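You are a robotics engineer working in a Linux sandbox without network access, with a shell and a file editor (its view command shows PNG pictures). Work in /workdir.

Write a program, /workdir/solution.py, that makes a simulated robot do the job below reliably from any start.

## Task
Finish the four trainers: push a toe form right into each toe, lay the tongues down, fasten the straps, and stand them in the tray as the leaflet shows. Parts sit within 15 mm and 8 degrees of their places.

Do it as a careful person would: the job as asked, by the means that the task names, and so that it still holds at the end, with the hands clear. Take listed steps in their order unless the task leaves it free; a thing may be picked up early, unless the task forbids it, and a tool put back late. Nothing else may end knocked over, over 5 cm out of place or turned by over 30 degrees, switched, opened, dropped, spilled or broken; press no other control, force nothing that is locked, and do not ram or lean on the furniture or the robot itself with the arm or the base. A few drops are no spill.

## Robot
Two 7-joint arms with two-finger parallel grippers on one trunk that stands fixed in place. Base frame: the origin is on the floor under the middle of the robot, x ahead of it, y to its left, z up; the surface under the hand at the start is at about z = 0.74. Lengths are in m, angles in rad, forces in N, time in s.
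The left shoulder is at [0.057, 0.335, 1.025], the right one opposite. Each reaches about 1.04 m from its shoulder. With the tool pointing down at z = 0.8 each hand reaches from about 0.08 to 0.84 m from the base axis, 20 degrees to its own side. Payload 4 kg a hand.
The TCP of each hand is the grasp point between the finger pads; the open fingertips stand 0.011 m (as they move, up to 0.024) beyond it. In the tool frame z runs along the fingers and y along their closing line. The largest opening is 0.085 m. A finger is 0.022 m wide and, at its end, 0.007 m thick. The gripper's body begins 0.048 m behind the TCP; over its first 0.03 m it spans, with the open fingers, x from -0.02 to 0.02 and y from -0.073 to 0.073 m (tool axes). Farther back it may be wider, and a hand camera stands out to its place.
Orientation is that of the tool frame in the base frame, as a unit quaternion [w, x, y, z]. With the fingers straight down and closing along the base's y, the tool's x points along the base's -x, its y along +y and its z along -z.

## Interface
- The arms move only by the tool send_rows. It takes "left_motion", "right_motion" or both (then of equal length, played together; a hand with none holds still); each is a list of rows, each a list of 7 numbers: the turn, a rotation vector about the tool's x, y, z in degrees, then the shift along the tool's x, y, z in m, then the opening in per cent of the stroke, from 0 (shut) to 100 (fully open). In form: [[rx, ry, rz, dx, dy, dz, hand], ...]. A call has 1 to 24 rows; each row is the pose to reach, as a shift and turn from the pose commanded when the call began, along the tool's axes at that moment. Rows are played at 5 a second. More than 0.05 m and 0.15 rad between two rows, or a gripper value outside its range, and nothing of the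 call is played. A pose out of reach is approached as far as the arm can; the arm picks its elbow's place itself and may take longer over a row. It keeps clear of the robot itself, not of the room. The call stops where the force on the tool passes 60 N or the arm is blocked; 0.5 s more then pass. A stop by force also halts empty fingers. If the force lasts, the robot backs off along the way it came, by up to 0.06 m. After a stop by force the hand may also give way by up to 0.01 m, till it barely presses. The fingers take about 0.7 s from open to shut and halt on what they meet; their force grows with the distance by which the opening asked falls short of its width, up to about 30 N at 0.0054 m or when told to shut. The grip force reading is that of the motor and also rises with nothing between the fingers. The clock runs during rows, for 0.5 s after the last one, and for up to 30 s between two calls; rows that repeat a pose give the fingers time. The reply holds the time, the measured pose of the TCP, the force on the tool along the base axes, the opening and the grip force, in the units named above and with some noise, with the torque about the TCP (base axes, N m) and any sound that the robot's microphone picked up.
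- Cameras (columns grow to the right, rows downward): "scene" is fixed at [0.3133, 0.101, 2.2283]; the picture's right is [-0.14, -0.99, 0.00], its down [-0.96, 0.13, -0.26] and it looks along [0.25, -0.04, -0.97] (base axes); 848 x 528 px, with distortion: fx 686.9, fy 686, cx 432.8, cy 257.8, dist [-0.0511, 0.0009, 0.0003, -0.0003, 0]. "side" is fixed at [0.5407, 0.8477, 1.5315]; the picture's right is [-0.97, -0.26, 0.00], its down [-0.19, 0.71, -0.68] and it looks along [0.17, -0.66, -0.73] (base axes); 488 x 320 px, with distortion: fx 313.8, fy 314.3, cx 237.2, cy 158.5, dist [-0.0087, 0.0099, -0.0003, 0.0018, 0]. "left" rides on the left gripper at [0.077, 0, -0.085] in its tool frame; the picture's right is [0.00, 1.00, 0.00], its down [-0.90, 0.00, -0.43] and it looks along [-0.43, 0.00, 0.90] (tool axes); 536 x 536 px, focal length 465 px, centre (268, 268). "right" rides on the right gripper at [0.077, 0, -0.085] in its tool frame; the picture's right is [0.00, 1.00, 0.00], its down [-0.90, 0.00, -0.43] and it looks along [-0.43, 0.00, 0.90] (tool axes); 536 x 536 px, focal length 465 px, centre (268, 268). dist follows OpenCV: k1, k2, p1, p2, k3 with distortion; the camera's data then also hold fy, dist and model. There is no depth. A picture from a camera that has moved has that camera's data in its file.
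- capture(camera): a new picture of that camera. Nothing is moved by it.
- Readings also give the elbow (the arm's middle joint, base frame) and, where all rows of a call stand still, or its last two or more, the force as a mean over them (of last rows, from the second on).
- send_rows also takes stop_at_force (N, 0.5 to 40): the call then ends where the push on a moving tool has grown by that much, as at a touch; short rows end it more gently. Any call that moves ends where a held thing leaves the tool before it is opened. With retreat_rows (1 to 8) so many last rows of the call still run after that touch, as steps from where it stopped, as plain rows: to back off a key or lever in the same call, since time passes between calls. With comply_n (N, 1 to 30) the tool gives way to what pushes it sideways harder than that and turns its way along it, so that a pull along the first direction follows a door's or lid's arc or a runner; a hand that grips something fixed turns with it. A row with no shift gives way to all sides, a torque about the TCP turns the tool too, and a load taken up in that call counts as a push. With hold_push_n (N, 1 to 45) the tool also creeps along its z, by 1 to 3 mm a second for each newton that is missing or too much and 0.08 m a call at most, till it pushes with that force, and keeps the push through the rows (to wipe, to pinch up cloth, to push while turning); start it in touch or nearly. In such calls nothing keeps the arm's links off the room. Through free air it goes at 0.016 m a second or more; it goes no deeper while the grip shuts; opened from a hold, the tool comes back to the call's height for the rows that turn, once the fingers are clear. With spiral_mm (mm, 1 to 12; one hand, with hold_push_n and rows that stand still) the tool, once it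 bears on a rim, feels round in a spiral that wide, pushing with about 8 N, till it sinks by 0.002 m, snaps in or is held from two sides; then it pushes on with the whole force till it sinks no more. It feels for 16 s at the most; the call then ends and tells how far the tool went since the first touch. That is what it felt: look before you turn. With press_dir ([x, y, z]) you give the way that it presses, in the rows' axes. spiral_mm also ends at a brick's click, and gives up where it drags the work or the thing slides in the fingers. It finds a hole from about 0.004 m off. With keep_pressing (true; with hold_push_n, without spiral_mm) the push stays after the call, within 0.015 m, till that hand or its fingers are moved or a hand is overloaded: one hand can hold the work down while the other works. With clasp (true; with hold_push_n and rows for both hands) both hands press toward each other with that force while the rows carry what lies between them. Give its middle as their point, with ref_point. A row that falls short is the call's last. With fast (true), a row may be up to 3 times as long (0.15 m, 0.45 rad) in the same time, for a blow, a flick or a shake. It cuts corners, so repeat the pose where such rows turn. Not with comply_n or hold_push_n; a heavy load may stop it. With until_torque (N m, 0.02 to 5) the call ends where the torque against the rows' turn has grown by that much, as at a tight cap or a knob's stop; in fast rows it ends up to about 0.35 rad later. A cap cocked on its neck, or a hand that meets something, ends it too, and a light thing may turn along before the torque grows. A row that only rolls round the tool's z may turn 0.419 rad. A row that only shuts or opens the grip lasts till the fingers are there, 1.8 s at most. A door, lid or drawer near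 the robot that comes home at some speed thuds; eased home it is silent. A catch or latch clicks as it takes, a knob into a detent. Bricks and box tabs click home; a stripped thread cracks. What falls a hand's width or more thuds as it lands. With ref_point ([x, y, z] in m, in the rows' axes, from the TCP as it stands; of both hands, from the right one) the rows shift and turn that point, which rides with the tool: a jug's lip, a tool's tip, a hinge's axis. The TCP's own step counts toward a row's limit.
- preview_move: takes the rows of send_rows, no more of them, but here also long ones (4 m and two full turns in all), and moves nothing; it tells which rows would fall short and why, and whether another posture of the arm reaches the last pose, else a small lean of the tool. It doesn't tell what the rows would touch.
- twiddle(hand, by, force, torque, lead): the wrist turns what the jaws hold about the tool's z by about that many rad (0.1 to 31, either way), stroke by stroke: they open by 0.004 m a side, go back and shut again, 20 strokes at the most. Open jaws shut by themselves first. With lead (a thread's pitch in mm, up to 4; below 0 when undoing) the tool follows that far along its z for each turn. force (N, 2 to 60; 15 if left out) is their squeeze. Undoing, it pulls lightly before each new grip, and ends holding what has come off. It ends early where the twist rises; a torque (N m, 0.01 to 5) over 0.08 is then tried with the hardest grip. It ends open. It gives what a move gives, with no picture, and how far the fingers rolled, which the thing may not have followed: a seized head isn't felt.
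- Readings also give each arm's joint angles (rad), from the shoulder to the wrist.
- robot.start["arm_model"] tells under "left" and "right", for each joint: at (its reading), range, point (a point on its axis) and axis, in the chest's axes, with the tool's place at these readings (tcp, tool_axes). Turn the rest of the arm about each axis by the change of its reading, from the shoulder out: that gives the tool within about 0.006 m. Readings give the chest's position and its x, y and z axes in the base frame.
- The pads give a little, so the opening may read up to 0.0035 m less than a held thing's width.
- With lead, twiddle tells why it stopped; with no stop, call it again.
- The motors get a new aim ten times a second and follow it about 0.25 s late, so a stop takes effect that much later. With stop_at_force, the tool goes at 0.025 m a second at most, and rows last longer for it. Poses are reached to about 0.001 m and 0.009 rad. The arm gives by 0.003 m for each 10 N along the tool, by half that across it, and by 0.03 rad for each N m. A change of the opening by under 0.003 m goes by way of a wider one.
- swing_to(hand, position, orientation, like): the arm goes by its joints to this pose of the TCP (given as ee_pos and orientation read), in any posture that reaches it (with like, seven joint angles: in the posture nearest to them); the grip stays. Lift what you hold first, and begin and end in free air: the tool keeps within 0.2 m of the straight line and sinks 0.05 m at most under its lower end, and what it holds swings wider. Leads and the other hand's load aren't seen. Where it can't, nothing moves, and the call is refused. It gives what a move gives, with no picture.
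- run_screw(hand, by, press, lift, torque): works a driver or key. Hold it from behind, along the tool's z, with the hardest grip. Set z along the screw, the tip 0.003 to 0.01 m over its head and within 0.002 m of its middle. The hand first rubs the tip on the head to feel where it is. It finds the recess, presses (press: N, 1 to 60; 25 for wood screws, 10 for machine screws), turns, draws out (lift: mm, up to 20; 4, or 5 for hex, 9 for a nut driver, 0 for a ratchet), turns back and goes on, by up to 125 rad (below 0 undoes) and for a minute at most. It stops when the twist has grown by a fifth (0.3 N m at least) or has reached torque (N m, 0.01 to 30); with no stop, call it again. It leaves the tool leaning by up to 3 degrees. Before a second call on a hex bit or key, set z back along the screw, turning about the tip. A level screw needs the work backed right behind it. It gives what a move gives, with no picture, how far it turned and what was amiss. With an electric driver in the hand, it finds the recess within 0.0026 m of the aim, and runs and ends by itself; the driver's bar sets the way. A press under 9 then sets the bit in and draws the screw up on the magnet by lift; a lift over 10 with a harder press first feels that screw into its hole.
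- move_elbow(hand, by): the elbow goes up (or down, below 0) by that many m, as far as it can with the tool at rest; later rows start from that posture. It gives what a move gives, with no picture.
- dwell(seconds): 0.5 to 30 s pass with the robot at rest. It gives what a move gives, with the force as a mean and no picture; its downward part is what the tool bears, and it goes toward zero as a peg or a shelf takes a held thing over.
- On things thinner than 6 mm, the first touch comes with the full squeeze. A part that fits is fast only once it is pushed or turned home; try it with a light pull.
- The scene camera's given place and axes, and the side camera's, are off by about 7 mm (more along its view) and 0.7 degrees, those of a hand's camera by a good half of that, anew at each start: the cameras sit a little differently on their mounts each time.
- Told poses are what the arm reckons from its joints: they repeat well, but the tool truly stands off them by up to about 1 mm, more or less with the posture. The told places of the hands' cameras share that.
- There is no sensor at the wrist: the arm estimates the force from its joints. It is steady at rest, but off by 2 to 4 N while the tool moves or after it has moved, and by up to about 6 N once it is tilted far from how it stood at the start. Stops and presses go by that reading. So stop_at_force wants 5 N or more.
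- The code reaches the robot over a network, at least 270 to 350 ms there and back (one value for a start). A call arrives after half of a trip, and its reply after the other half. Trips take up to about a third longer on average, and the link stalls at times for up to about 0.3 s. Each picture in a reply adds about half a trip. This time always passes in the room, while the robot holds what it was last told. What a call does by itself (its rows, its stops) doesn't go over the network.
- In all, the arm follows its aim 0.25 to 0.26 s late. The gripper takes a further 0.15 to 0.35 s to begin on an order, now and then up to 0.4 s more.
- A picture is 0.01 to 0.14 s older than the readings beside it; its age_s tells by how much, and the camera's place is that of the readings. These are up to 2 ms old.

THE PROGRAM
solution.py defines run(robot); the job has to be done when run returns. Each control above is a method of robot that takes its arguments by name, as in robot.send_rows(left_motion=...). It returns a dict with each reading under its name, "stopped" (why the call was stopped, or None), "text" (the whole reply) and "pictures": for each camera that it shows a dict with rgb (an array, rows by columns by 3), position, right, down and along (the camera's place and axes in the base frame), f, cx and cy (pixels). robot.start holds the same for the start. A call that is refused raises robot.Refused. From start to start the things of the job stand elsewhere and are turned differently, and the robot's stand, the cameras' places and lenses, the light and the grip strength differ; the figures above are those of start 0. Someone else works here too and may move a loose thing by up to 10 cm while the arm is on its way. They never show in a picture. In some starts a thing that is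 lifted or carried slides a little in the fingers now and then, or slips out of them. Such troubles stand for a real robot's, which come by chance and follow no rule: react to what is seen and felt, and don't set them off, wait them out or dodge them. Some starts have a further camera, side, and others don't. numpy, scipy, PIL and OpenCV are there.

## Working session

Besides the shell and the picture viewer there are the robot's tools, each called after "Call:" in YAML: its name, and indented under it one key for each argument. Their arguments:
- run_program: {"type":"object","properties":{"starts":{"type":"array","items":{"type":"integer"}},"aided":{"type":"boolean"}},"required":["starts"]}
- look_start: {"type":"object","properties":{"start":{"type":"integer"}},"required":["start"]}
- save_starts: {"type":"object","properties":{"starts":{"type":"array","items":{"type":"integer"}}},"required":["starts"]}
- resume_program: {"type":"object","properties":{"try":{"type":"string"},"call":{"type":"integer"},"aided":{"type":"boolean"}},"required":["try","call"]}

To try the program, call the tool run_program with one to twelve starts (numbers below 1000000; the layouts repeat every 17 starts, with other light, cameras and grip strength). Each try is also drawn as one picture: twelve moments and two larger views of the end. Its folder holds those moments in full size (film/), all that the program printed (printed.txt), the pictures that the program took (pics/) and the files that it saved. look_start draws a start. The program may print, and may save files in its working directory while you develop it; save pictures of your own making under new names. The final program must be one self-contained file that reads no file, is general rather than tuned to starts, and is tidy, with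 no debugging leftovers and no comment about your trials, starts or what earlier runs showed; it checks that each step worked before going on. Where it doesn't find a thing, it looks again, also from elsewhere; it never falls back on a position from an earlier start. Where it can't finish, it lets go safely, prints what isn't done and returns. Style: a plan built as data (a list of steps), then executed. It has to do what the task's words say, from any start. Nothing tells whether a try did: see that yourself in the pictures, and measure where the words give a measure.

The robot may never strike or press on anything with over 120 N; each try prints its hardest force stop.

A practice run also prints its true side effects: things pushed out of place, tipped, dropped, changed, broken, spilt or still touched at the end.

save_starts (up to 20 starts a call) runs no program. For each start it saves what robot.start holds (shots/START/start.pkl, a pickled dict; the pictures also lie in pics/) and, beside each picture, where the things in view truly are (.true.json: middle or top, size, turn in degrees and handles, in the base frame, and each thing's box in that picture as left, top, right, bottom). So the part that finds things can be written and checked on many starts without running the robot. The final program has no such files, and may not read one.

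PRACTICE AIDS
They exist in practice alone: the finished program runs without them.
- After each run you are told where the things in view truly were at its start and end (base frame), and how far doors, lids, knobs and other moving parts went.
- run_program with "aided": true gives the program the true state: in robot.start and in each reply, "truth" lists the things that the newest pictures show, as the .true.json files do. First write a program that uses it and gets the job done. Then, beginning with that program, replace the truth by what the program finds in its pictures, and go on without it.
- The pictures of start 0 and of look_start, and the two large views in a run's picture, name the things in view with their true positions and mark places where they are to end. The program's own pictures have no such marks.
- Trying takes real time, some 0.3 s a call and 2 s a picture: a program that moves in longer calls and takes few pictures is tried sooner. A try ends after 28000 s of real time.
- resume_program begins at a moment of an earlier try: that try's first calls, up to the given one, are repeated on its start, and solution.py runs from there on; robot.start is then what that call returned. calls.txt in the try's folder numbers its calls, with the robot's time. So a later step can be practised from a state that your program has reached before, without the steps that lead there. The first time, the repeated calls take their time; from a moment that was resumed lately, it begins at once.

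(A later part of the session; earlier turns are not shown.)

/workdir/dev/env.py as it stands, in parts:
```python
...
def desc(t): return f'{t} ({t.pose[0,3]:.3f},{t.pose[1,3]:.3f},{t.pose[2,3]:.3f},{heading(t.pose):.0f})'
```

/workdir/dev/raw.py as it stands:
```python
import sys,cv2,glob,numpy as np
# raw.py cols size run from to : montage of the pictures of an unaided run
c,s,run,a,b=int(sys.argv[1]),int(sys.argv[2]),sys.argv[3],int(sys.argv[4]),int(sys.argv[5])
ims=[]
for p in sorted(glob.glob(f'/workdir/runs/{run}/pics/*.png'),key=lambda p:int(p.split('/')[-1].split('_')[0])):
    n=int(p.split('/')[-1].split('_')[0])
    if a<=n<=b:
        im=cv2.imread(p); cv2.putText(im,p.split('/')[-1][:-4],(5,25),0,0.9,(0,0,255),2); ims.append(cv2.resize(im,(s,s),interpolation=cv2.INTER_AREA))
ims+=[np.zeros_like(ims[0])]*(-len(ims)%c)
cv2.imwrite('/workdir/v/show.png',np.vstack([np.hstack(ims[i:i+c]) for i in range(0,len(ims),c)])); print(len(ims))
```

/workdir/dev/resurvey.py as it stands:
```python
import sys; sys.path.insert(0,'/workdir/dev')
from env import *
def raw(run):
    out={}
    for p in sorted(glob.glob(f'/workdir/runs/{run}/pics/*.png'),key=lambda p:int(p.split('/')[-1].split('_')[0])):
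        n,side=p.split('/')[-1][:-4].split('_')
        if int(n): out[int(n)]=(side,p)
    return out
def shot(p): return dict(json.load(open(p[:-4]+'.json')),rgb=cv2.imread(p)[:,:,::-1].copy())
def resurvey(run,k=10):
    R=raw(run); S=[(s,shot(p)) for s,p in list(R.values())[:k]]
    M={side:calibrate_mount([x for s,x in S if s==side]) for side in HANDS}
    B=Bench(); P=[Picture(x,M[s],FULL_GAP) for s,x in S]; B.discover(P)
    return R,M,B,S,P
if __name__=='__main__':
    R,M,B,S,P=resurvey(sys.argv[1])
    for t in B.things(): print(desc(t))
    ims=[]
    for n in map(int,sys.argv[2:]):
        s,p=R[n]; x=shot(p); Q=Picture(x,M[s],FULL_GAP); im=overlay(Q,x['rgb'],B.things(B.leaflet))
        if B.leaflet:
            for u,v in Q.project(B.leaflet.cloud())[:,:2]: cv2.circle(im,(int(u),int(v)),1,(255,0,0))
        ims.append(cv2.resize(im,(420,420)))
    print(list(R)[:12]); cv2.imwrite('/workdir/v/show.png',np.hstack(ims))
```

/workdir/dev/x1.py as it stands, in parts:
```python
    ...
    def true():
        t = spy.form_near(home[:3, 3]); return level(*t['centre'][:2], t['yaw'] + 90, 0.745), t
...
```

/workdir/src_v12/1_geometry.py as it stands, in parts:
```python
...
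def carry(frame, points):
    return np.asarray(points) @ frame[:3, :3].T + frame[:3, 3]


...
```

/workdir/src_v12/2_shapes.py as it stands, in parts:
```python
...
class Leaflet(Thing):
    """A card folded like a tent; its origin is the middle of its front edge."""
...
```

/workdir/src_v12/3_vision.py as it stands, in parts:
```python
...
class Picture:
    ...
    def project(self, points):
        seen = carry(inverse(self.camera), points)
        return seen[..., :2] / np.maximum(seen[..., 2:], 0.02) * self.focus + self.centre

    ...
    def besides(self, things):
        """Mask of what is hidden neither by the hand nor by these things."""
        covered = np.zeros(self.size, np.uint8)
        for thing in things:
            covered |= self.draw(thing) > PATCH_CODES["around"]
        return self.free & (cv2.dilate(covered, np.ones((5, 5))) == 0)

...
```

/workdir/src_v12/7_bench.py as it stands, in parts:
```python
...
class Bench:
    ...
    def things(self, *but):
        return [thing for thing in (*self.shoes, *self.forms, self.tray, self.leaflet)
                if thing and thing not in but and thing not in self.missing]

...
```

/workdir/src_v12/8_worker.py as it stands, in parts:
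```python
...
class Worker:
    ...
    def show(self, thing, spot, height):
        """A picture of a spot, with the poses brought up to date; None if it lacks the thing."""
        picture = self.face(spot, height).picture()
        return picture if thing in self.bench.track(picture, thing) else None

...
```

```bash
cd /workdir && cat src/6_*.py | sed -n 1,140p; cat dev/log.py
```

```text
# --------------------------------------------------------------------- families of motions

@dataclass
class Grip:
    cost: float
    tool: np.ndarray  # in the thing's frame
    opening: float
    width: float
    squeeze: float  # by how much less than that width the fingers are asked for
    leeway: float = 0.011


def fingertips(place, rotation, gap=0.0):
    """The tool pose that has its fingertips at a place given in millimetres."""
    return pose(mm(*place) - finger_reach(gap) * rotation[:, 2], rotation)


def waist_grip(cost, x, pitch, roll=0, spin=0):
    """A form's sides are parallel only round its middle; the pads' lowest corners go to x."""
    rotation = aim(0, pitch, roll, spin)
    corner = 11 * rotation[:, 0] * -np.sign(round(rotation[2, 0], 3))
    lower = 0.00045 * abs(roll)
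    tool = fingertips((x, 0, 1000 * (WAIST_HEIGHT - lower)) - corner, rotation, WAIST)
    return Grip(cost, tool, 0.064, WAIST + lower / 2, 0.003 + lower / 2)


def rim_grip(cost, pitch, spin=0):
    """An upturned form is held by its rim, where that is widest."""
    lean = math.sin(math.radians(pitch))
    tool = fingertips((5 + 2 * lean, 0, 16 + 18 * lean ** 2), aim(0, pitch, 0, spin), RIM)
    return Grip(cost, tool, 0.076, RIM, 0.004)


def wall_grip(cost, side, pitch, spin):
    """Where one side of an upturned form is hemmed in, the other is pinched."""
    place = -12, 24 * side, 14 + 11 * abs(math.sin(math.radians(pitch)))
    return Grip(cost, fingertips(place, aim(8 * side, pitch, 0, spin)), 0.026, 0.004, 0.004)


# Only a form that is held from behind can be led nose first into a shoe, or be turned over.
LEAD_GRIPS = [replace(waist_grip((50 - pitch) / 30, 5, pitch), leeway=0.004)
              for pitch in (50, 45, 40)]
FLIP_GRIPS = [rim_grip((60 - pitch) / 3, pitch) for pitch in (60, 55)]
RIM_GRIPS = [rim_grip((pitch / 45) ** 2, pitch, spin)
             for pitch in range(-60, 61, 10) for spin in (0, 180)]
WALL_GRIPS = [wall_grip(2 + (pitch / 45) ** 2, side, pitch, spin)
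              for side in (1, -1) for pitch in range(-30, 31, 15) for spin in (0, 180)]
WAIST_GRIPS = [waist_grip((roll / 6) ** 2 + (pitch / 45) ** 2 + abs(x - 4) / 10,
                          x, pitch, roll, spin)
               for x in (4, -2, 10) for pitch in range(-60, 61, 10) for spin in (0, 180)
               for roll in (0, 4, -4, 8, -8)]
SHOE_GRIPS = [Grip(((pitch - 5) / 20) ** 2, fingertips((-32, 0, 53), aim(0, pitch, 0, spin), 0.085),
                   0.085, 0.073, 0.073, 0.003)
              for pitch in range(-35, 36, 5) for spin in (0, 180)]
COLLAR_GRIPS = [Grip(2 + (pitch / 25) ** 2,
                     fingertips((-52, 25 * side, 64), aim(10 * side, pitch, 0, spin), 0.008),
                     0.028, 0.008, 0.008, 0.006)
                for side in (1, -1) for pitch in range(-30, 41, 10) for spin in (0, 180)]


def carry_grips(form):
    return RIM_GRIPS + WALL_GRIPS if form.upturned else WAIST_GRIPS


def motion(cost, hand, legs, purpose=None):
    """A candidate motion; it costs more the farther the camera is turned round to the robot."""
    tool = legs[0].goals[-1]
    twist = wrapped(heading(tool) - hand.arm.bearing(tool[:3, 3]))
    return Motion(cost + (twist / 150) ** 2, hand, legs, purpose)


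def looks(hand, spot, height, table, yaws=None):
    """Camera poses that show a spot from that height over the table, steeply if possible."""
    for slant, yaw in itertools.product((8, 16, 24, 32, 40), yaws or (0, hand.arm.bearing(spot))):
        rotation = aim(yaw, 25.5 + slant)
        back = turn("z", yaw)[:, 0] * (TABLE_Z + height - spot[2]) * math.tan(math.radians(slant))
        x, y = spot[:2] - back[:2]
        camera = (x, np.clip(y, table.right + 0.1, table.left - 0.1), TABLE_Z + height)
        tool = pose(camera - rotation @ CAMERA_MOUNT[:3, 3], rotation)
        yield Motion(slant / 10 + abs(yaw) / 60, hand, [Leg([tool], FULL_GAP)])


def label_looks(hand, tray, distance):
    spot = carry(tray.pose, (-TRAY_HALF[0], 0, 0.01))
    for slant, yaw in itertools.product((35, 28), (0, 20, -20, 35, -35)):
        rotation = aim(heading(tray.pose) + yaw, slant + 14)
        camera = spot - aim(heading(tray.pose) + yaw, slant)[:, 2] * (distance + 0.1)
        tool = pose(camera - rotation @ CAMERA_MOUNT[:3, 3], rotation)
        yield Motion((35 - slant) / 10 + abs(yaw) / 40, hand, [Leg([tool], FULL_GAP)])


def picks(hand, form, grips):
    for grip in grips:
        tool = form.pose @ grip.tool
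        if hand.arm.reaches(tool):
            yield motion(grip.cost, hand, [Leg([over(hand, tool, 0.05)], grip.opening, form),
                                           Leg([tool], grip.opening, form),
                                           Leg([over(hand, tool, 0.025)], grip.width)], grip)


def set_downs(hand, grip, form):
    """Let a form go in the pose that it is given with."""
    tool, load = form.pose @ grip.tool, replace(form, pose=inverse(grip.tool))
    if hand.arm.reaches(tool):
        yield motion(0, hand, [Leg([over(hand, tool, 0.025)], grip.width, load=load),
                               Leg([over(hand, tool, 0.012), tool], grip.width),
                               Leg([tool, over(hand, tool, 0.05)], grip.opening)], grip)


def slides(start):
    """How a form can be pushed about: (spot and direction of the push, the poses it passes)."""
    rim = [(-57, 0, 0), (51, 0, 180)] + [
        (x, side * y, -side * way) for side in (1, -1) for x, y, way in
        ((-44, 18, 78), (-28, 22, 85), (0, 26, 90), (24, 24, 98), (34, 21, 108))]
    for (x, y, way), count in itertools.product(rim, (3, 5, 7, 9)):
        push = turn("z", way)[:, 0]
        swing = (x * push[1] - y * push[0]) / FORM_SPREAD ** 2
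        advance = 10 / (1 + (FORM_SPREAD * swing) ** 2)
        stride = level(*mm(*push[:2]) * advance, math.degrees(swing * advance))
        trail = list(itertools.accumulate([stride] * count, np.matmul, initial=start))
        yield level(*mm(x, y), way), trail


def run_up(tool, way, points):
    """How far the shut fingers can go that way before they meet one of the points."""
    boxes = hand_boxes(0)[:4]
    boxes[:, 2] = -boxes[:, 3]
    local = np.repeat(carry(inverse(tool), points), 2, axis=1)
    crossings = (local[:, None] - boxes) / np.repeat(way @ tool[:3, :3] + 1e-9, 2)
    enter, leave = np.sort(crossings.reshape(-1, 3, 2)).T
    return enter.max(0)[enter.max(0) < leave.min(0)].min(initial=math.inf)


def nudges(hand, form, spot, trail):
    """Shut fingers push or draw a form by a spot, so that it passes through the trail of poses."""
    bearing = hand.arm.bearing(trail[0][:3, 3])
    tips = (4, 18) if spot[0, 3] < -0.02 else (4,)
    for pitch, yaw, tip in itertools.product((14, 20, 26, 32, 38, 45, 54), (0, 25, -25), tips):
        rotation = aim(bearing + yaw, pitch)
        place = mm(0, 0, tip + 11 * math.sin(math.radians(pitch)))


# ======================= development logging (not part of the solution) =======================
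import pickle as _pk, copy as _cp, time as _tm, traceback as _tb, sys as _sys
class _Spy:
    def __init__(s, r): s.r = r; s.start = r.start; s.Refused = r.Refused; s.n = 0; s.t = 0; s.truth = []; s.prev = {}; s.worker = None; s.hold = (None,); s.setbacks = 0
    def __getattr__(s, name):
        f = getattr(s.r, name)
        def call(**kw):
            s.n += 1
            try: rep = f(**kw)
            except s.r.Refused as e:
                print(f'   #{s.n} REFUSED {name} {e}'); raise
            s.t = rep.get('t', s.t)
            if rep.get('truth'): s.truth = rep['truth']; s.watch()
            odd = [l for l in rep['text'].split('\n') if l and not l.startswith(('left_', 'right_', 'chest', 't:', 'stops so')) and 'joints allow' not in l]
            if name != 'capture' and (odd or rep['stopped']):
                h = kw.get('hand') or ('left' if 'left_motion' in kw else 'right')
                print(f'   #{s.n} {name}', ' | '.join(odd)[:260], rep[h + '_contact_force'])
            if name != 'capture' and s.worker and s.truth and hasattr(s.worker, 'bench'):
                try: s.detail(name, kw, rep)
                except Exception as e: print('LOG', repr(e))
            if name == 'capture':
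                w = s.worker; h = [h for h in w.hands if h.side == kw['camera']][0]
                stack = [f.name for f in _tb.extract_stack()][::-1]
                tag = '<'.join(n for n in stack[1:stack.index('run')] if n not in ('capture', 'picture', 'call', 'show', 'wrapper', '<listcomp>', '<genexpr>'))
                dump = lambda t: (type(t).__name__, {k: v for k, v in vars(t).items() if k != 'seat'})
                _pk.dump(dict(tag=tag, t=s.t, shot={k: v for k, v in rep['pictures'][h.side].items() if k != 'rgb'}, side=h.side, mount=h.mount, gap=h.gap, load=dump(h.load) if h.load else None, things=[dump(t) for t in w.bench.things()], truth=s.truth), open(f'cap_{s.n:03d}.pkl', 'wb'))
            return rep
        return call
    def detail(s, name, kw, rep):
        side = kw.get('hand') or ('left' if 'left_motion' in kw else 'right'); h = [h for h in s.worker.hands if h.side == side][0]
        w, x, y, z = rep[side + '_orientation']; T = pose(rep[side + '_ee_pos'], Rotation.from_quat((x, y, z, w)).as_matrix())
        stack = [f for f in _tb.extract_stack() if hasattr(Worker, f.name) or f.name == '_run']
        out = f'#{s.n} t{s.t:.0f} {stack[-1].name}:{stack[-1].lineno} {side[0]} {np.round(T[:3,3],3)} g{1000*rep[side + "_finger_gap"]:.1f} F{rep[side + "_contact_force"]}'
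        near = sorted((t for t in s.truth if 'yaw' in t and t['name'] != 'pair tray'), key=lambda t: math.dist(t['centre'], T[:3, 3]))
        if h.load:
            want = 'toe form' if isinstance(h.load, Form) else str(h.load); P = T @ h.load.pose
            t = [t for t in near if t['name'] == want]
            if t:
                t = t[0]; off = np.round(1000 * carry(inverse(P), t['centre']) - (0, 0, 20 if want == 'toe form' else 53)); tilt = t['tilt'] - math.degrees(math.acos(min(1, P[2, 2])))
                out += f' inhand {off} dtilt {tilt:.0f} dyaw {wrapped(t["yaw"] + 90 - heading(P)):.0f}'
                key = np.r_[off, tilt / 2]
                if s.hold[0] is not h.load: s.hold = (h.load, np.zeros(4))
                if np.abs(key - s.hold[1]).max() > 4: print('      INHAND', out); s.hold = (h.load, key)
        shoe = [t for t in near if t['name'].endswith('trainer')]
        if shoe and math.dist(shoe[0]['centre'], T[:3, 3]) < 0.16:
            k = [k for k in s.worker.bench.shoes if str(k) == shoe[0]['name']]
            if k: out += ' | ' + s.about(k[0])
        open('detail.txt', 'a').write(out + '\n')
    def watch(s):
        k = 0
        for t in s.truth:
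            if 'yaw' not in t: continue
            key = t['name']
            if key == 'toe form':
                key += str(k); k += 1
                if sum(u['name'] == 'toe form' for u in s.truth) < 4: continue
            p = np.array(t['centre']); q = s.prev.get(key); s.prev[key] = p
            if q is not None and np.linalg.norm(p - q) > 0.006 and q[2] < 0.80 and p[2] < 0.80 and not any(h.load and math.dist(h.pose[:3, 3], q) < 0.07 for h in s.worker.hands):
                print(f'      #{s.n} TRUE MOVE {key} {q} -> {p} yaw {t["yaw"]} tilt {t["tilt"]}')
    def about(s, thing):
        name = {'form': 'toe form', 'tray': 'pair tray'}.get(str(thing), str(thing))
        out = f'{thing} ({thing.pose[0,3]:.3f},{thing.pose[1,3]:.3f},{heading(thing.pose):.0f})'
        ts = [t for t in s.truth if t['name'] == name]
        if not ts: return out
        t = min(ts, key=lambda t: math.dist(t['centre'][:2], thing.pose[:2, 3])); T = level(*t['centre'][:2], t['yaw'] + 90, 0.74)
        out += ' err(%.1f,%.1f,%.1f) z%.3f tilt%s' % (*(thing.pose[:2, 3] - T[:2, 3]) * 1000, wrapped(heading(thing.pose) - heading(T)), t['foot_top_z'][0], t['tilt'])
        if isinstance(thing, Shoe):
            out += ' T/S ' + str([k['now'] for part in ('tongue', 'strap') for k in s.truth if k['name'] == name[:-7] + part])
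            for f in s.truth:
                if f['name'] == 'toe form' and math.dist(f['centre'], t['centre']) < 0.075:
                    out += f" form {np.round(carry(inverse(T), f['centre']) * 1000)} t{f['tilt']} y{wrapped(f['yaw'] - t['yaw']):.0f}"
        return out
def _wrap(name, spy):
    f = getattr(Worker, name)
    def show(a):
        if isinstance(a, Motion):
            R = a.legs[0].goals[-1]; g = a.purpose[0] if isinstance(a.purpose, tuple) else a.purpose
            pred = f' -> ({g[0,3]:.3f},{g[1,3]:.3f},{heading(g):.0f})' if isinstance(g, np.ndarray) else ''
            return pred + f'[{a.hand.side} cost {a.cost:.1f} at {np.round(R[:3,3],3)} yaw {heading(R):.0f} tilt {math.degrees(math.acos(-R[2,2])):.0f} roll {math.degrees(math.asin(R[2,1])):.0f}]'
        return getattr(a, 'side', None) if isinstance(a, Hand) else getattr(a, '__name__', str(a))
    def wrapper(self, *a, **k):
        if name not in ('look_at', 'inspect'): print(f'#{spy.n} t{spy.t:.0f} {name}', *[show(x) for x in a if not isinstance(x, np.ndarray)])
        r = f(self, *a, **k)
        if name == 'look_at': print(f'  #{spy.n} saw', spy.about(a[0]))
        if name == 'inspect': print('       state', *(('None', 0) if not a[0].seat else (a[0].seat.lie, 0) if a[0].seat.lie != 'flat' else (a[0].seat.shortfall, a[0].seat.skew)), int(a[0].tongue_down), int(a[0].strapped))
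        if name == 'recover':
            spy.setbacks = spy.setbacks + 1
            if spy.setbacks > 24: raise RuntimeError('too many setbacks')
        return r
    setattr(Worker, name, wrapper)
_run = run
def run(robot):
    spy = _Spy(robot); init = Worker.__init__
    def spied(self, r): spy.worker = self; init(self, r)
    Worker.__init__ = spied
    for n in ('look_at', 'inspect', 'move_form', 'insert_form', 'put_back', 'nudge_form', 'put_form_in', 'stroke', 'ease_form', 'move_shoe', 'search', 'recover', 'read_label', 'right_shoe', 'extract_form'):
        if hasattr(Worker, n): _wrap(n, spy)
    try: _run(spy)
    except Exception: print(_tb.format_exc())
    print('END', spy.n, 'calls', spy.t, 's; cpu', round(_tm.process_time()))
    print('\n' * 2490)
```

```bash
cd /workdir && for r in runs/034_* runs/037_* runs/038_*; do grep -A1 "left the tool" $r/printed.txt | grep "INHAND" | grep "carry_form\|insert_form\|move_form" | sed -E "s/^ +INHAND/${r#runs/}/; s/ +/ /g; s/F\[[^]]*\]//; s/_start/_/" ; done | cut -c1-150; echo; for r in runs/034_* runs/037_* runs/038_*; do echo -n "${r#runs/}:$(grep -c ' move_form\| insert_form form' $r/printed.txt) "; done | sed 's/_start/_/g'
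```

```text
034_128 #59 t165 insert_form:1782 l [0.636 0.593 0.884] g38.4  inhand [ 40. -4. -44.] dtilt 38 dyaw -88
034_128 #165 t375 carry_form:1764 l [0.545 0.572 0.867] g12.4  inhand [30. 11. 1.] dtilt 25 dyaw 179
034_128 #461 t992 insert_form:1782 l [0.639 0.364 0.884] g39.6  inhand [ 7. -14. -41.] dtilt -32 dyaw -11
034_128 #593 t1290 insert_form:1782 r [ 0.634 -0.214 0.884] g39.2  inhand [ 7. -24. -58.] dtilt -22 dyaw -32
034_131 #86 t217 insert_form:1782 r [ 0.647 -0.372 0.885] g41.6  inhand [ -1. -4. -58.] dtilt -46 dyaw -5
034_131 #207 t459 carry_form:1764 l [0.762 0.234 0.836] g44.1  inhand [ 3. -51. -63.] dtilt 166 dyaw -155
034_134 #50 t150 carry_form:1764 r [ 0.727 -0.298 0.876] g45.1  inhand [ 44. 4. -91.] dtilt -36 dyaw 26
034_134 #82 t218 carry_form:1764 r [ 0.707 -0.01 0.848] g45.1  inhand [-15. 13. -65.] dtilt -3 dyaw 11
034_136 #51 t154 carry_form:1764 l [0.663 0.138 0.827] g45.2  inhand [-11. -0. -44.] dtilt -2 dyaw -6
034_136 #83 t235 carry_form:1764 l [0.657 0.539 0.944] g44.7  inhand [105. -2. -65.] dtilt 47 dyaw -106
034_136 #364 t862 carry_form:1764 l [0.704 0.021 0.824] g44.7  inhand [ -0. 0. -42.] dtilt -0 dyaw 18
034_136 #399 t951 carry_form:1764 r [ 0.693 -0.034 0.874] g45.2  inhand [ 1. 59. -94.] dtilt -11 dyaw 5
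034_136 #416 t989 carry_form:1764 r [0.718 0.02 0.81 ] g44.7  inhand [-54. 14. -26.] dtilt -0 dyaw 16
034_140 #139 t352 insert_form:1782 r [ 0.704 -0.329 0.885] g41.1  inhand [ 54. 6. -36.] dtilt 46 dyaw 107
034_140 #347 t808 insert_form:1782 r [ 0.677 -0.217 0.884] g41.6  inhand [ 56. 4. -34.] dtilt 46 dyaw 113
037_149 #261 t667 insert_form:1857 l [0.711 0.368 0.855] g44.8  inhand [-4. 2. -1.] dtilt 17 dyaw 5
037_152 #134 t355 carry_form:1839 r [ 0.904 -0.123 0.819] g44.7  inhand [-10. -56. -39.] dtilt -1 dyaw 5
037_156 #224 t576 carry_form:1839 l [0.631 0.396 0.951] g44.9  inhand [149. 77. -80.] dtilt 117 dyaw 151
037_156 #364 t888 carry_form:1839 r [ 0.746 -0.192 0.926] g44.9  inhand [ 84. -81. -111.] dtilt -26 dyaw 18
038_100 #129 t351 move_form:1872 r [0.587 0.13 0.81 ] g44.7  inhand [ 4. 3. -28.] dtilt 0 dyaw 12
038_100 #305 t763 carry_form:1865 r [ 0.634 -0.212 0.976] g44.7  inhand [ 120. -102. -117.] dtilt 69 dyaw 153
038_100 #394 t952 carry_form:1865 r [ 0.671 -0.061 0.962] g45.2  inhand [ 29. 9. -174.] dtilt -12 dyaw 1
038_12 #67 t189 carry_form:1865 r [ 0.782 -0.02 0.832] g45.2  inhand [ 50. -45. -47.] dtilt 22 dyaw -47
038_12 #188 t479 carry_form:1865 l [0.747 0.236 0.87 ] g44.9  inhand [ 25. 19. -71.] dtilt 1 dyaw -34
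038_121 #97 t264 carry_form:1865 l [0.855 0.395 0.852] g45.2  inhand [ -2. -70. -72.] dtilt -0 dyaw -88
038_121 #293 t736 carry_form:1865 l [0.731 0.351 0.949] g44.6  inhand [190. 30. -70.] dtilt 112 dyaw 11
038_131 #137 t354 carry_form:1865 l [0.742 0.216 0.837] g43.7  inhand [ 25. -23. -46.] dtilt 22 dyaw 17
038_134 #110 t296 carry_form:1865 l [0.856 0.304 0.869] g45.1  inhand [-37. -78. -93.] dtilt 136 dyaw 155

034_124:8 034_128:15 034_129:11 034_131:8 034_134:12 034_136:17 034_137:7 034_139:7 034_140:19 037_149:11 037_150:9 037_151:9 037_152:12 037_153:10 037_154:7 037_156:12 037_157:10 037_158:8 038_100:16 038_107:8 038_12:10 038_121:9 038_124:8 038_131:9 038_134:33 038_136:8 
```

```bash
cd /workdir && python3 - <<'E'
import json,glob
seen=set()
for f in sorted(glob.glob('/workdir/shots/*/pics/*.true.json')):
    j=json.load(open(f)); j=j['things'] if isinstance(j,dict) and 'things' in j else j
    for t in j:
        s=f.split('/')[3]
        if 'leaflet' in t['name'] and s not in seen:
            seen.add(s)
            if len(seen)<5: print(s,t)
print(len(seen))
E
sed -n 20,62p src/3_*.py; sed -n 168,305p src/3_*.py; sed -n 381,398p src/3_*.py;  grep -n -B1 -A14 "^def skin\|^class Thing" src/*.py | cut -d- -f3-
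```

```text
0
    "shaded": {"white": 1, "grey": 1, "table": -1, "dark": -0.2},
}
PATCH_CODES = {name: code for code, name in enumerate(PATCHES, 1)}


@lru_cache(maxsize=None)
def shoe_patches(colour, side, tongue_down, strapped):
    rear, front = strap_edges(side, strapped)
    parts = [("leather", np.vstack([ring(SOLE, 3), ring(SOLE, 27), ring(UPPER, 45)]), "hull"),
             ("leather", np.vstack([ring(UPPER, 45), ring(COLLAR)]), "hull"),
             (colour, ring(TOE_MESH), "outline"),
             ("lining", ring(OPENING), "outline"),
             ("black", ring(INSOLE, 24), "lining"),
             ("sticker", disc(-60, 24, 10), "black"),
             ("tongue", tongue_outline(tongue_down), "hull")]
    parts += [("strap", np.vstack([rear[i:i + 2], front[i:i + 2]]), "hull")
              for i in range(len(rear) - 1)]
    toe_inward = level(0, 0, 1.15 * side)
    return [(kind, carry(toe_inward, points), manner) for kind, points, manner in parts]


@lru_cache(maxsize=None)
def form_patches(upturned):
    shell = carry(UPTURN if upturned else pose(), np.vstack(FORM_ARCHES))
    body = [("around", shell * (1.2, 1.35, 1), "hull"), ("black", shell, "hull")]
    if upturned:
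        return body + [("hollow", shell * (0.85, 0.65, 0.6) + mm(-6, 0, 2), "hull")]
    return body + [("gloss", shell * (0.8, 0.55, 0.6) + mm(-4, 0, 12), "hull"),
                   ("sticker", disc(-31, 37.5, 8), "outline")]


def patches(thing):
    """How a thing looks: (kind, points, how it is drawn or what it shows through), in order."""
    if isinstance(thing, Shoe):
        return shoe_patches(thing.colour, thing.side, thing.tongue_down, thing.strapped)
    if isinstance(thing, Form):
        return form_patches(thing.upturned)
    if isinstance(thing, Tray):
        body = np.vstack([rectangle(*TRAY_HALF, TRAY_HEIGHT), rectangle(*(TRAY_HALF - 0.003), 0)])
        return [("around", body * (1.1, 1.06, 1), "hull"), ("shaded", body, "hull")]
    return [("plain", np.vstack(thing.edges), "hull")]




class Picture:
    """A hand camera's picture, with the parts that the hand itself hides masked."""

    def __init__(self, shot, mount, gap):
        self.tool = tool_of(shot)
        self.camera = self.tool @ mount
        self.focus, self.centre = shot["f"], np.array([shot["cx"], shot["cy"]]) - 0.5
        self.classes, self.bright = classify(shot["rgb"])
        self.size = self.bright.shape
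        hidden = np.zeros(self.size, np.uint8)
        for box, side in itertools.product(corners(hand_boxes(gap)[:4]), (1, -1)):
            self.fill(hidden, carry(self.tool, box * (1, side, 1)), 1)
        self.free = cv2.dilate(hidden, np.ones((13, 13))) == 0
        self.evidence = np.stack([np.zeros(self.size, np.float32)] + [
            sum((weight * self.classes[name] for name, weight in weights.items()),
                np.zeros(self.size, np.float32)) for weights in PATCHES.values()])

    def project(self, points):
        seen = carry(inverse(self.camera), points)
        return seen[..., :2] / np.maximum(seen[..., 2:], 0.02) * self.focus + self.centre

    def ground(self, pixels, height):
        """Where the pixels' rays are at that height over the table."""
        rays = (pixels - self.centre) / self.focus @ self.camera[:3, :2].T + self.camera[:3, 2]
        drop = TABLE_Z + height - self.camera[2, 3]
        return self.camera[:3, 3] + rays * drop / np.minimum(rays[..., 2:], -0.05)

    def sample(self, image, points):
        """The image at a grid of points, and which of them are in plain view."""
        u, v = np.float32(self.project(points)).transpose(2, 0, 1)
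        return (cv2.remap(image, u, v, cv2.INTER_LINEAR),
                cv2.remap(np.float32(self.free), u, v, cv2.INTER_LINEAR) > 0.99)

    def fill(self, canvas, points, code, hull=True):
        outline = np.int32(np.round(self.project(points) * 16))
        cv2.fillPoly(canvas, [cv2.convexHull(outline) if hull else outline], code, shift=4)

    def draw(self, thing):
        canvas = np.zeros(self.size, np.uint8)
        for kind, points, manner in patches(thing):
            points = carry(thing.pose, points)
            if manner in PATCH_CODES:
                layer = np.zeros_like(canvas)
                self.fill(layer, points, PATCH_CODES[manner])
                canvas[(layer == canvas) & (layer > 0)] = PATCH_CODES[kind]
            else:
                self.fill(canvas, points, PATCH_CODES[kind], manner == "hull")
        return canvas

    def besides(self, things):
        """Mask of what is hidden neither by the hand nor by these things."""
        covered = np.zeros(self.size, np.uint8)
        for thing in things:
            covered |= self.draw(thing) > PATCH_CODES["around"]
        return self.free & (cv2.dilate(covered, np.ones((5, 5))) == 0)

    def score(self, thing, mask):
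        canvas = (self.draw(thing) * mask).ravel()
        pixels = np.flatnonzero(canvas)
        return float(self.evidence.reshape(len(self.evidence), -1)[canvas[pixels], pixels].sum())

    def pixel_area(self, place):
        return (carry(inverse(self.camera), place)[2] / self.focus) ** 2

    def in_view(self, thing, mask):
        u, v = np.float32(self.project(thing.cloud()[None, ::5])).transpose(2, 0, 1)
        return float(cv2.remap(np.float32(mask), u, v, cv2.INTER_NEAREST).mean())

    def blobs(self, image, mask, height, least_area):
        """Middles of the blobs of a class that cover at least that area, largest first."""
        solid = cv2.morphologyEx(np.uint8((image > 0.5) & mask), cv2.MORPH_OPEN, np.ones((7, 7)))
        _, _, stats, middles = cv2.connectedComponentsWithStats(solid)
        found = []
        for pixels, middle in zip(stats[1:, cv2.CC_STAT_AREA], middles[1:]):
            place = self.ground(middle, height)
            area = pixels * self.pixel_area(place)
            if area > least_area:
                found.append((area, place))
        return [place for _, place in sorted(found, key=lambda entry: -entry[0])]


def likeness(thing, picture, mask):
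    """How well the least convincing visible patch of a thing matches; 1 is perfect."""
    allowance = Counter()
    if isinstance(thing, Shoe):
        tests = [(thing.colour, thing.colour), ("black", "dark"),
                 ("leather", "white", "grey", thing.colour)]
        allowance[thing.colour] = 0.35  # the tongue or a form may cover much of the toe
    elif isinstance(thing, Form):
        tests = [("black", "dark"), ("around", "table", "grey", "white")]
    else:
        tests = [("shaded", "white", "grey", "dark"), ("around", "table", "dark")]
    canvas, shares = picture.draw(thing) * mask, []
    for kind, *names in tests:
        patch = canvas == PATCH_CODES[kind]
        if patch.sum() * picture.pixel_area(thing.pose[:3, 3]) > 0.0008:
            shares.append(allowance[kind]
                          + sum(picture.classes[name][patch].mean() for name in names))
    return min(shares, default=0.0)


def slide_on_table(x, y, swing):
    return level(x, y, math.degrees(swing))


def fit(thing, views, first=0.008, last=0.0004, change=slide_on_table):
    """Move a copy of a thing till it best explains the views (picture, mask); with its score."""
    lever = 0.6 * np.abs(thing.surface).max()
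    moves = [np.array(move) * sign for sign in (1, -1)
             for move in ((1, 0, 0), (0, 1, 0), (0, 0, 1), (0, 0.7, 0.7), (0, 0.7, -0.7))]

    def score(candidate):
        return sum(picture.score(candidate, mask) for picture, mask in views)

    best, step = score(thing), first
    for _ in range(60):
        before = best
        for x, y, swing in np.array(moves) * step:
            candidate = replace(thing, pose=thing.pose @ change(x, y, swing / lever))
            value = score(candidate)
            if value > best:
                best, thing = value, candidate
        if best == before:
            step /= 2
            if step < last:
                break
    return best, thing


def best_fit(guesses, views, keep=2, first=0.008):
    guesses = sorted(guesses, key=lambda guess: -sum(p.score(guess, mask) for p, mask in views))
    rough = [fit(guess, views, first, 0.002) for guess in guesses[:keep]]
    return fit(max(rough, key=lambda entry: entry[0])[1], views, 0.001)[1]


def poses_around(place, offset, turns, z=TABLE_Z):
def plain_blobs(views, height, least_area):
    return [middle for picture, mask in views for middle in picture.blobs(
        picture.classes["grey"] + picture.classes["white"], mask, height, least_area)]


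def find_tray(pictures, others):
    views = [(picture, picture.besides(others)) for picture in pictures]
    guesses = [Tray(frame) for middle in plain_blobs(views, TRAY_HEIGHT, 0.02)
               for frame in poses_around(middle, 0, range(-90, 90, 15))]
    guesses = [guess for guess in guesses if any(p.in_view(guess, p.free) > 0.6 for p in pictures)]
    if guesses:
        tray = best_fit(guesses, views, keep=3, first=0.032)
        if any(picture.in_view(tray, picture.free) > 0.6 and likeness(tray, picture, mask) > 0.75
               for picture, mask in views):
            return tray
    return None



src/1_geometry.py:122:def skin(*lines, spacing=0.008):
    """Points on the surface that spans the given lines."""
    length = max(np.linalg.norm(np.diff(line, axis=0), axis=1).sum() for line in lines)
    lines = [resampled(line, math.ceil(length / spacing) + 1) for line in lines]
    points = [lines[0]]
    for lower, upper in zip(lines, lines[1:]):
        points += [np.linspace(a, b, math.ceil(math.dist(a, b) / spacing) + 1)[1:]
                   for a, b in zip(lower, upper)]
    return np.vstack(points)


def lattice(xs, ys, z):
    """A level grid of points in metres from its marks in millimetres."""
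    return np.stack(np.meshgrid(xs, ys, z, indexing="ij"), -1)[:, :, 0] / 1000


@dataclass(eq=False)
src/2_shapes.py:74:class Thing:
    pose: np.ndarray

    def cloud(self):
        return carry(self.pose, self.surface)

    def __str__(self):
        return type(self).__name__.lower()


@dataclass
class Seat:
    """How a form sits in a shoe."""

    shortfall: float = math.inf  # mm by which it is short of the toe
```

```bash
cd /workdir/dev && cat > leaf.py <<'E'
from resurvey import *
run=sys.argv[1]
R,M,B,S,P=resurvey(run)
print(desc(B.leaflet))
ims=[]
for i in (0,1,3,5,6,8):
    im=S[i][1]['rgb'][:,:,::-1].copy()
    pts=P[i].project(carry(B.leaflet.pose,np.vstack(B.leaflet.edges)))
    for u,v in pts: cv2.circle(im,(int(u),int(v)),3,(0,0,255),-1)
    ims.append(cv2.resize(im,(420,420),interpolation=cv2.INTER_AREA))
cv2.imwrite('/workdir/v/show.png',np.vstack([np.hstack(ims[:3]),np.hstack(ims[3:])]))
E
python3 leaf.py 040_start168; python3 - <<'E'
import pickle,glob
for f in sorted(glob.glob('/workdir/runs/038_start134/cap_0*.pkl'))[:3]:
    print([t for t in pickle.load(open(f,'rb'))['truth'] if 'leaf' in t['name']])
E
```

```text
leaflet (0.862,0.081,0.740,-1)
[]
[]
[]
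```

View /workdir/v/show.png

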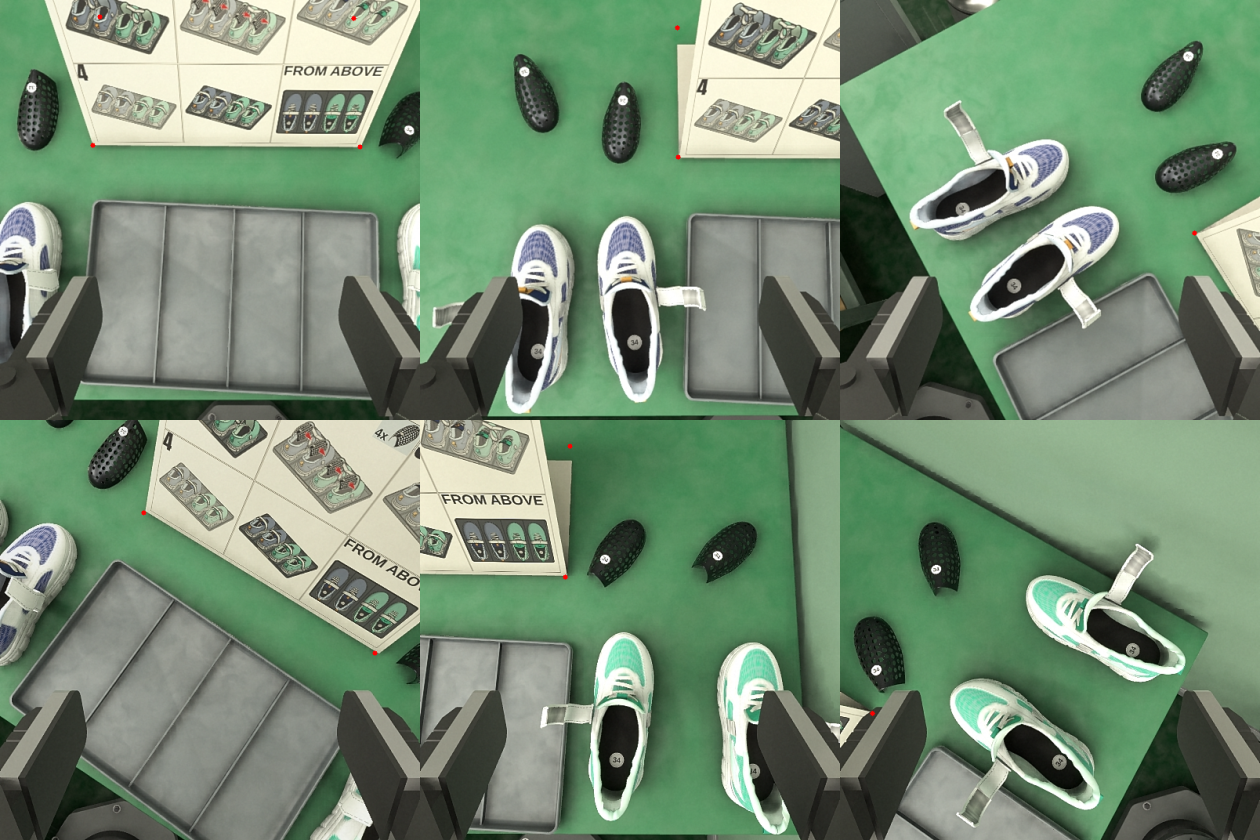

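```bash
cd /workdir/dev && cat > leaf2.py <<'E'
from resurvey import *
from multiprocessing import Pool
def one(run):
    R,M,B,S,P=resurvey(run)
    views=[(p,p.besides(B.things(B.leaflet))) for p in P]
    out=[]
    for slope in (50,54,58,61,63,65,68):
        a=math.radians(slope)
        Leaflet.edges=[mm((x,-210,z),(x,210,z)) for x,z in ((0,0),(297*math.cos(a),297*math.sin(a)),(190,0))]
        s,l=fit(B.leaflet,views,0.004); out.append((slope,round(s)))
    m=max(s for _,s in out)
    return run,[(a,s-m) for a,s in out]
with Pool(4) as p:
    for r in p.map(one,[f'040_start{s}' for s in (159,160,163,165,167,168)]): print(*r)
E
python3 leaf2.py; grep -l "leaflet" /workdir/shots/*/pics/*.true.json | head -3; grep -l -a "trainer leaflet" /workdir/runs/03[3-9]*/cap_*.pkl | head -3
```

```text
040_start159 [(50, -1375), (54, -895), (58, -356), (61, -12), (63, 0), (65, -190), (68, -586)]
040_start160 [(50, -1209), (54, -854), (58, -366), (61, -55), (63, 0), (65, -7), (68, -266)]
040_start163 [(50, -765), (54, -585), (58, -182), (61, -19), (63, 0), (65, -60), (68, -322)]
040_start165 [(50, -2621), (54, -1543), (58, -576), (61, 0), (63, -110), (65, -357), (68, -864)]
040_start167 [(50, -2310), (54, -1450), (58, -674), (61, -107), (63, 0), (65, -271), (68, -955)]
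040_start168 [(50, -4759), (54, -3162), (58, -717), (61, 0), (63, -519), (65, -1108), (68, -2413)]
/workdir/runs/034_start124/cap_059.pkl
/workdir/runs/034_start124/cap_249.pkl
/workdir/runs/034_start124/cap_260.pkl
```

```bash
cd /workdir && python3 - <<'E'
import pickle,glob,math
import numpy as np
first=True
for r in sorted(glob.glob('/workdir/runs/03[4-9]_*')):
    L=[];est=None
    for f in sorted(glob.glob(r+'/cap_*.pkl'),key=lambda f:int(f.split('_')[-1][:-4])):
        d=pickle.load(open(f,'rb'))
        for k,v in d['things']:
            if k=='Leaflet': est=v['pose']
        for t in d['truth']:
            if 'leaf' in t['name']:
                if first: print(t); first=False
                e=(tuple(t['centre'][:2]),t['yaw'])
                if not L or L[-1][1]!=e: L.append((int(f.split('_')[-1][:-4]),e))
    if L and est is not None:
        print(r[-12:],[(n,np.round(1000*(np.linalg.inv(est)@np.r_[c,0.74,1])[:2]).astype(int).tolist(),round(y+90-math.degrees(math.atan2(est[1,0],est[0,0])))) for n,(c,y) in L][:4])
E
```

```text
{'name': 'trainer leaflet', 'centre': [1.049, 0.082, 0.873], 'size': [0.42, 0.193, 0.265], 'yaw': -92.0, 'tilt': 0, 'foot_top_z': [0.74, 1.005]}
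034_start124 [(59, [94, -1], 0)]
034_start128 [(382, [97, 1], 0)]
034_start129 [(409, [97, -1], 0)]
034_start131 [(51, [94, -2], -1)]
034_start134 [(64, [97, -1], 0), (538, [120, -104], 22)]
034_start136 [(274, [95, -1], 0)]
034_start137 [(192, [98, 0], 0)]
034_start139 [(234, [96, -1], 0)]
034_start140 [(462, [94, -1], 0)]
035_start120 [(145, [94, -2], 0)]
035_start125 [(47, [97, -1], 0)]
035_start126 [(34, [96, -3], -1)]
035_start129 [(343, [96, -1], -1), (369, [96, 3], -1)]
035_start132 [(54, [96, -1], 0), (114, [99, -2], -1)]
035_start137 [(210, [97, -1], 0)]
035_start139 [(48, [95, 1], 1)]
036_start141 [(85, [94, -2], 0)]
036_start142 [(47, [95, 0], 0)]
036_start143 [(32, [96, -2], 0), (342, [98, -3], 0)]
036_start144 [(359, [95, -1], 0)]
036_start145 [(53, [97, -2], -1)]
036_start146 [(116, [95, 0], 0)]
036_start147 [(136, [96, -1], 0)]
036_start148 [(51, [97, -2], 0)]
037_start149 [(119, [98, 0], 0)]
037_start150 [(114, [95, -1], 0)]
037_start151 [(96, [97, -2], 0)]
037_start152 [(309, [96, -1], 1)]
037_start153 [(83, [97, -3], 0)]
037_start154 [(166, [94, 1], 0)]
037_start156 [(348, [96, 0], 0)]
037_start157 [(51, [94, -1], 1)]
037_start158 [(67, [96, -1], 0)]
038_start100 [(96, [98, -4], -1), (285, [98, -12], -1), (302, [100, -7], 0)]
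038_start107 [(117, [95, -1], 0)]
/038_start12 [(51, [95, 0], 0)]
038_start121 [(270, [95, -2], 0)]
038_start124 [(179, [95, -1], 0)]
038_start131 [(51, [96, -2], -1)]
038_start134 [(97, [97, -1], 0)]
038_start136 [(101, [96, 0], 0)]
039_start149 [(77, [96, -2], 0)]
039_start150 [(190, [96, 0], 0)]
039_start151 [(66, [97, -1], -1)]
039_start153 [(145, [98, -3], 0)]
039_start157 [(52, [95, -3], 0)]
039_start158 [(95, [95, -1], 0), (339, [100, -5], -1)]
```

```bash
cd /workdir
ls runs/040_start159/pics | grep png | tr '\n' ' ' | sed 's/.png//g; s/_left/L/g; s/_right/R/g'
```

```text
000L 000R 000_scene 000_side 005L 007L 010L 012L 016L 020R 022R 025R 028R 031R 034R 038L 042L 055L 057L 063L 072L 075L 077L 083L 092L 094L 099L 113L 116L 121L 134L 136L 141L 145L 164L 169L 175L 180L 187L 190R 192R 196R 201R 203R 205R 209R 214R 232R 236R 242R 246R 253R 255R 257R 263R 270R 272R 278R 285R 287R 292R 301R 303R 305R 313R 315R 320R 331R 333R 338R 347R 349R 351R 356R 367R 369R 373R 378R 397R 400R 409R 413R 420R 424R 430R 433R 440R 444R 450R 454R 461R 464L 466L 471L 478L 480L 486L 493L 495L 499L 511L 513L 517L 528L 530L 535L 539L 555L 560L 566L 570L 576L 578L 582L 590L 593R 597R 604R 606R 610R 617R 621L 625L 632L 634L 638L 645L 648R 653R 660R 662R 666R 673R 676L 680L 688L 691R 694L 698R 708R 710R 713L 717R 728R 731L 734R 738L 748L 750L 752L 755L 766L 768L 770L 772L 774L 776L 778L 780L 782L 784L 786L 788L 790L 
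```

View /workdir/runs/040_start159/film.png

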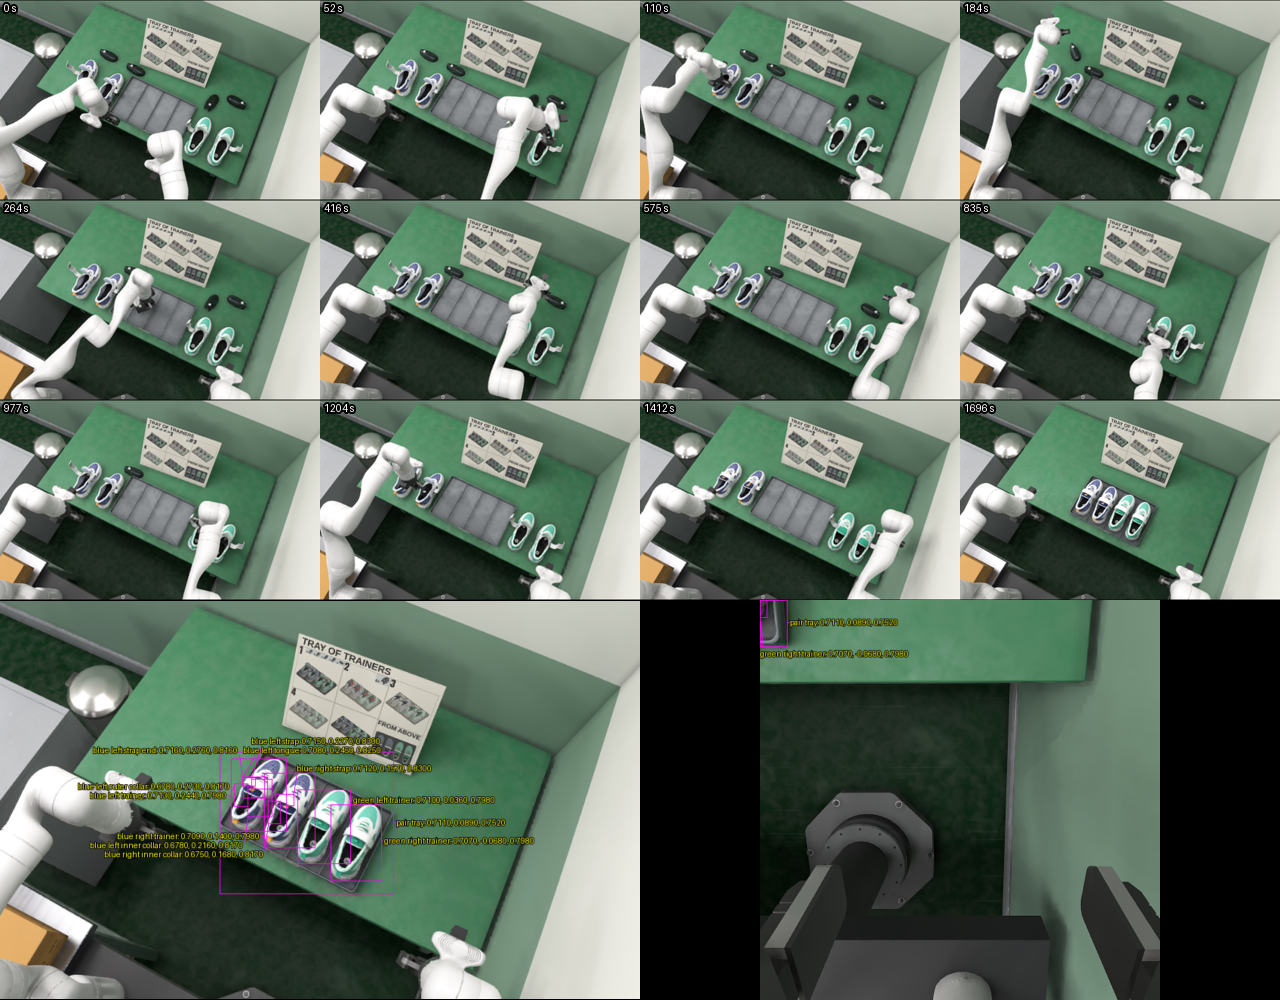

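```bash
cd /workdir && python3 dev/raw.py 6 213 040_start159 255 378; awk '$2>545 && $2<850' runs/040_start159/calls.txt | awk '{printf "%s:%d:%s ", $1,$2,substr($4,2,1)}'
```

```text
30
221:545:e 222:545:a 223:549:e 224:554:e 225:556:e 226:558:e 227:560:e 228:563:w 229:564:a 230:568:w 231:568:a 232:571:e 233:572:e 234:574:w 235:576:e 236:577:a 237:580:e 238:584:e 239:586:e 240:588:e 241:590:e 242:593:w 243:594:a 244:597:w 245:597:a 246:602:e 247:607:w 248:609:e 249:609:a 250:613:e 251:615:e 252:616:e 253:617:e 254:619:e 255:622:e 256:624:e 257:629:w 258:629:a 259:633:w 260:634:a 261:637:w 262:638:a 263:641:e 264:648:w 265:649:e 266:651:e 267:653:e 268:659:w 269:659:a 270:663:w 271:663:a 272:667:e 273:676:w 274:679:e 275:679:a 276:682:e 277:684:e 278:689:e 279:690:e 280:692:e 281:694:e 282:695:e 283:697:e 284:699:e 285:707:w 286:707:a 287:711:w 288:712:a 289:714:e 290:716:w 291:718:e 292:718:a 293:721:e 294:723:e 295:725:e 296:727:e 297:728:e 298:731:e 299:733:e 300:735:w 301:736:a 302:740:w 303:740:a 304:743:w 305:743:a 306:748:e 307:752:w 308:754:e 309:754:a 310:757:e 311:759:e 312:762:e 313:763:e 314:764:e 315:766:e 316:769:e 317:771:e 318:773:e 319:777:w 320:778:a 321:781:w 322:781:a 323:784:e 324:787:w 325:788:e 326:789:a 327:792:e 328:794:e 329:798:e 330:798:a 331:800:e 332:803:e 333:804:e 334:807:e 335:810:e 336:811:e 337:813:e 338:815:e 339:817:e 340:820:e 341:821:e 342:824:e 343:825:e 344:827:e 345:830:e 346:832:e 347:835:w 348:835:a 349:837:e 350:841:w 351:841:a 352:846:e 353:848:e 
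```

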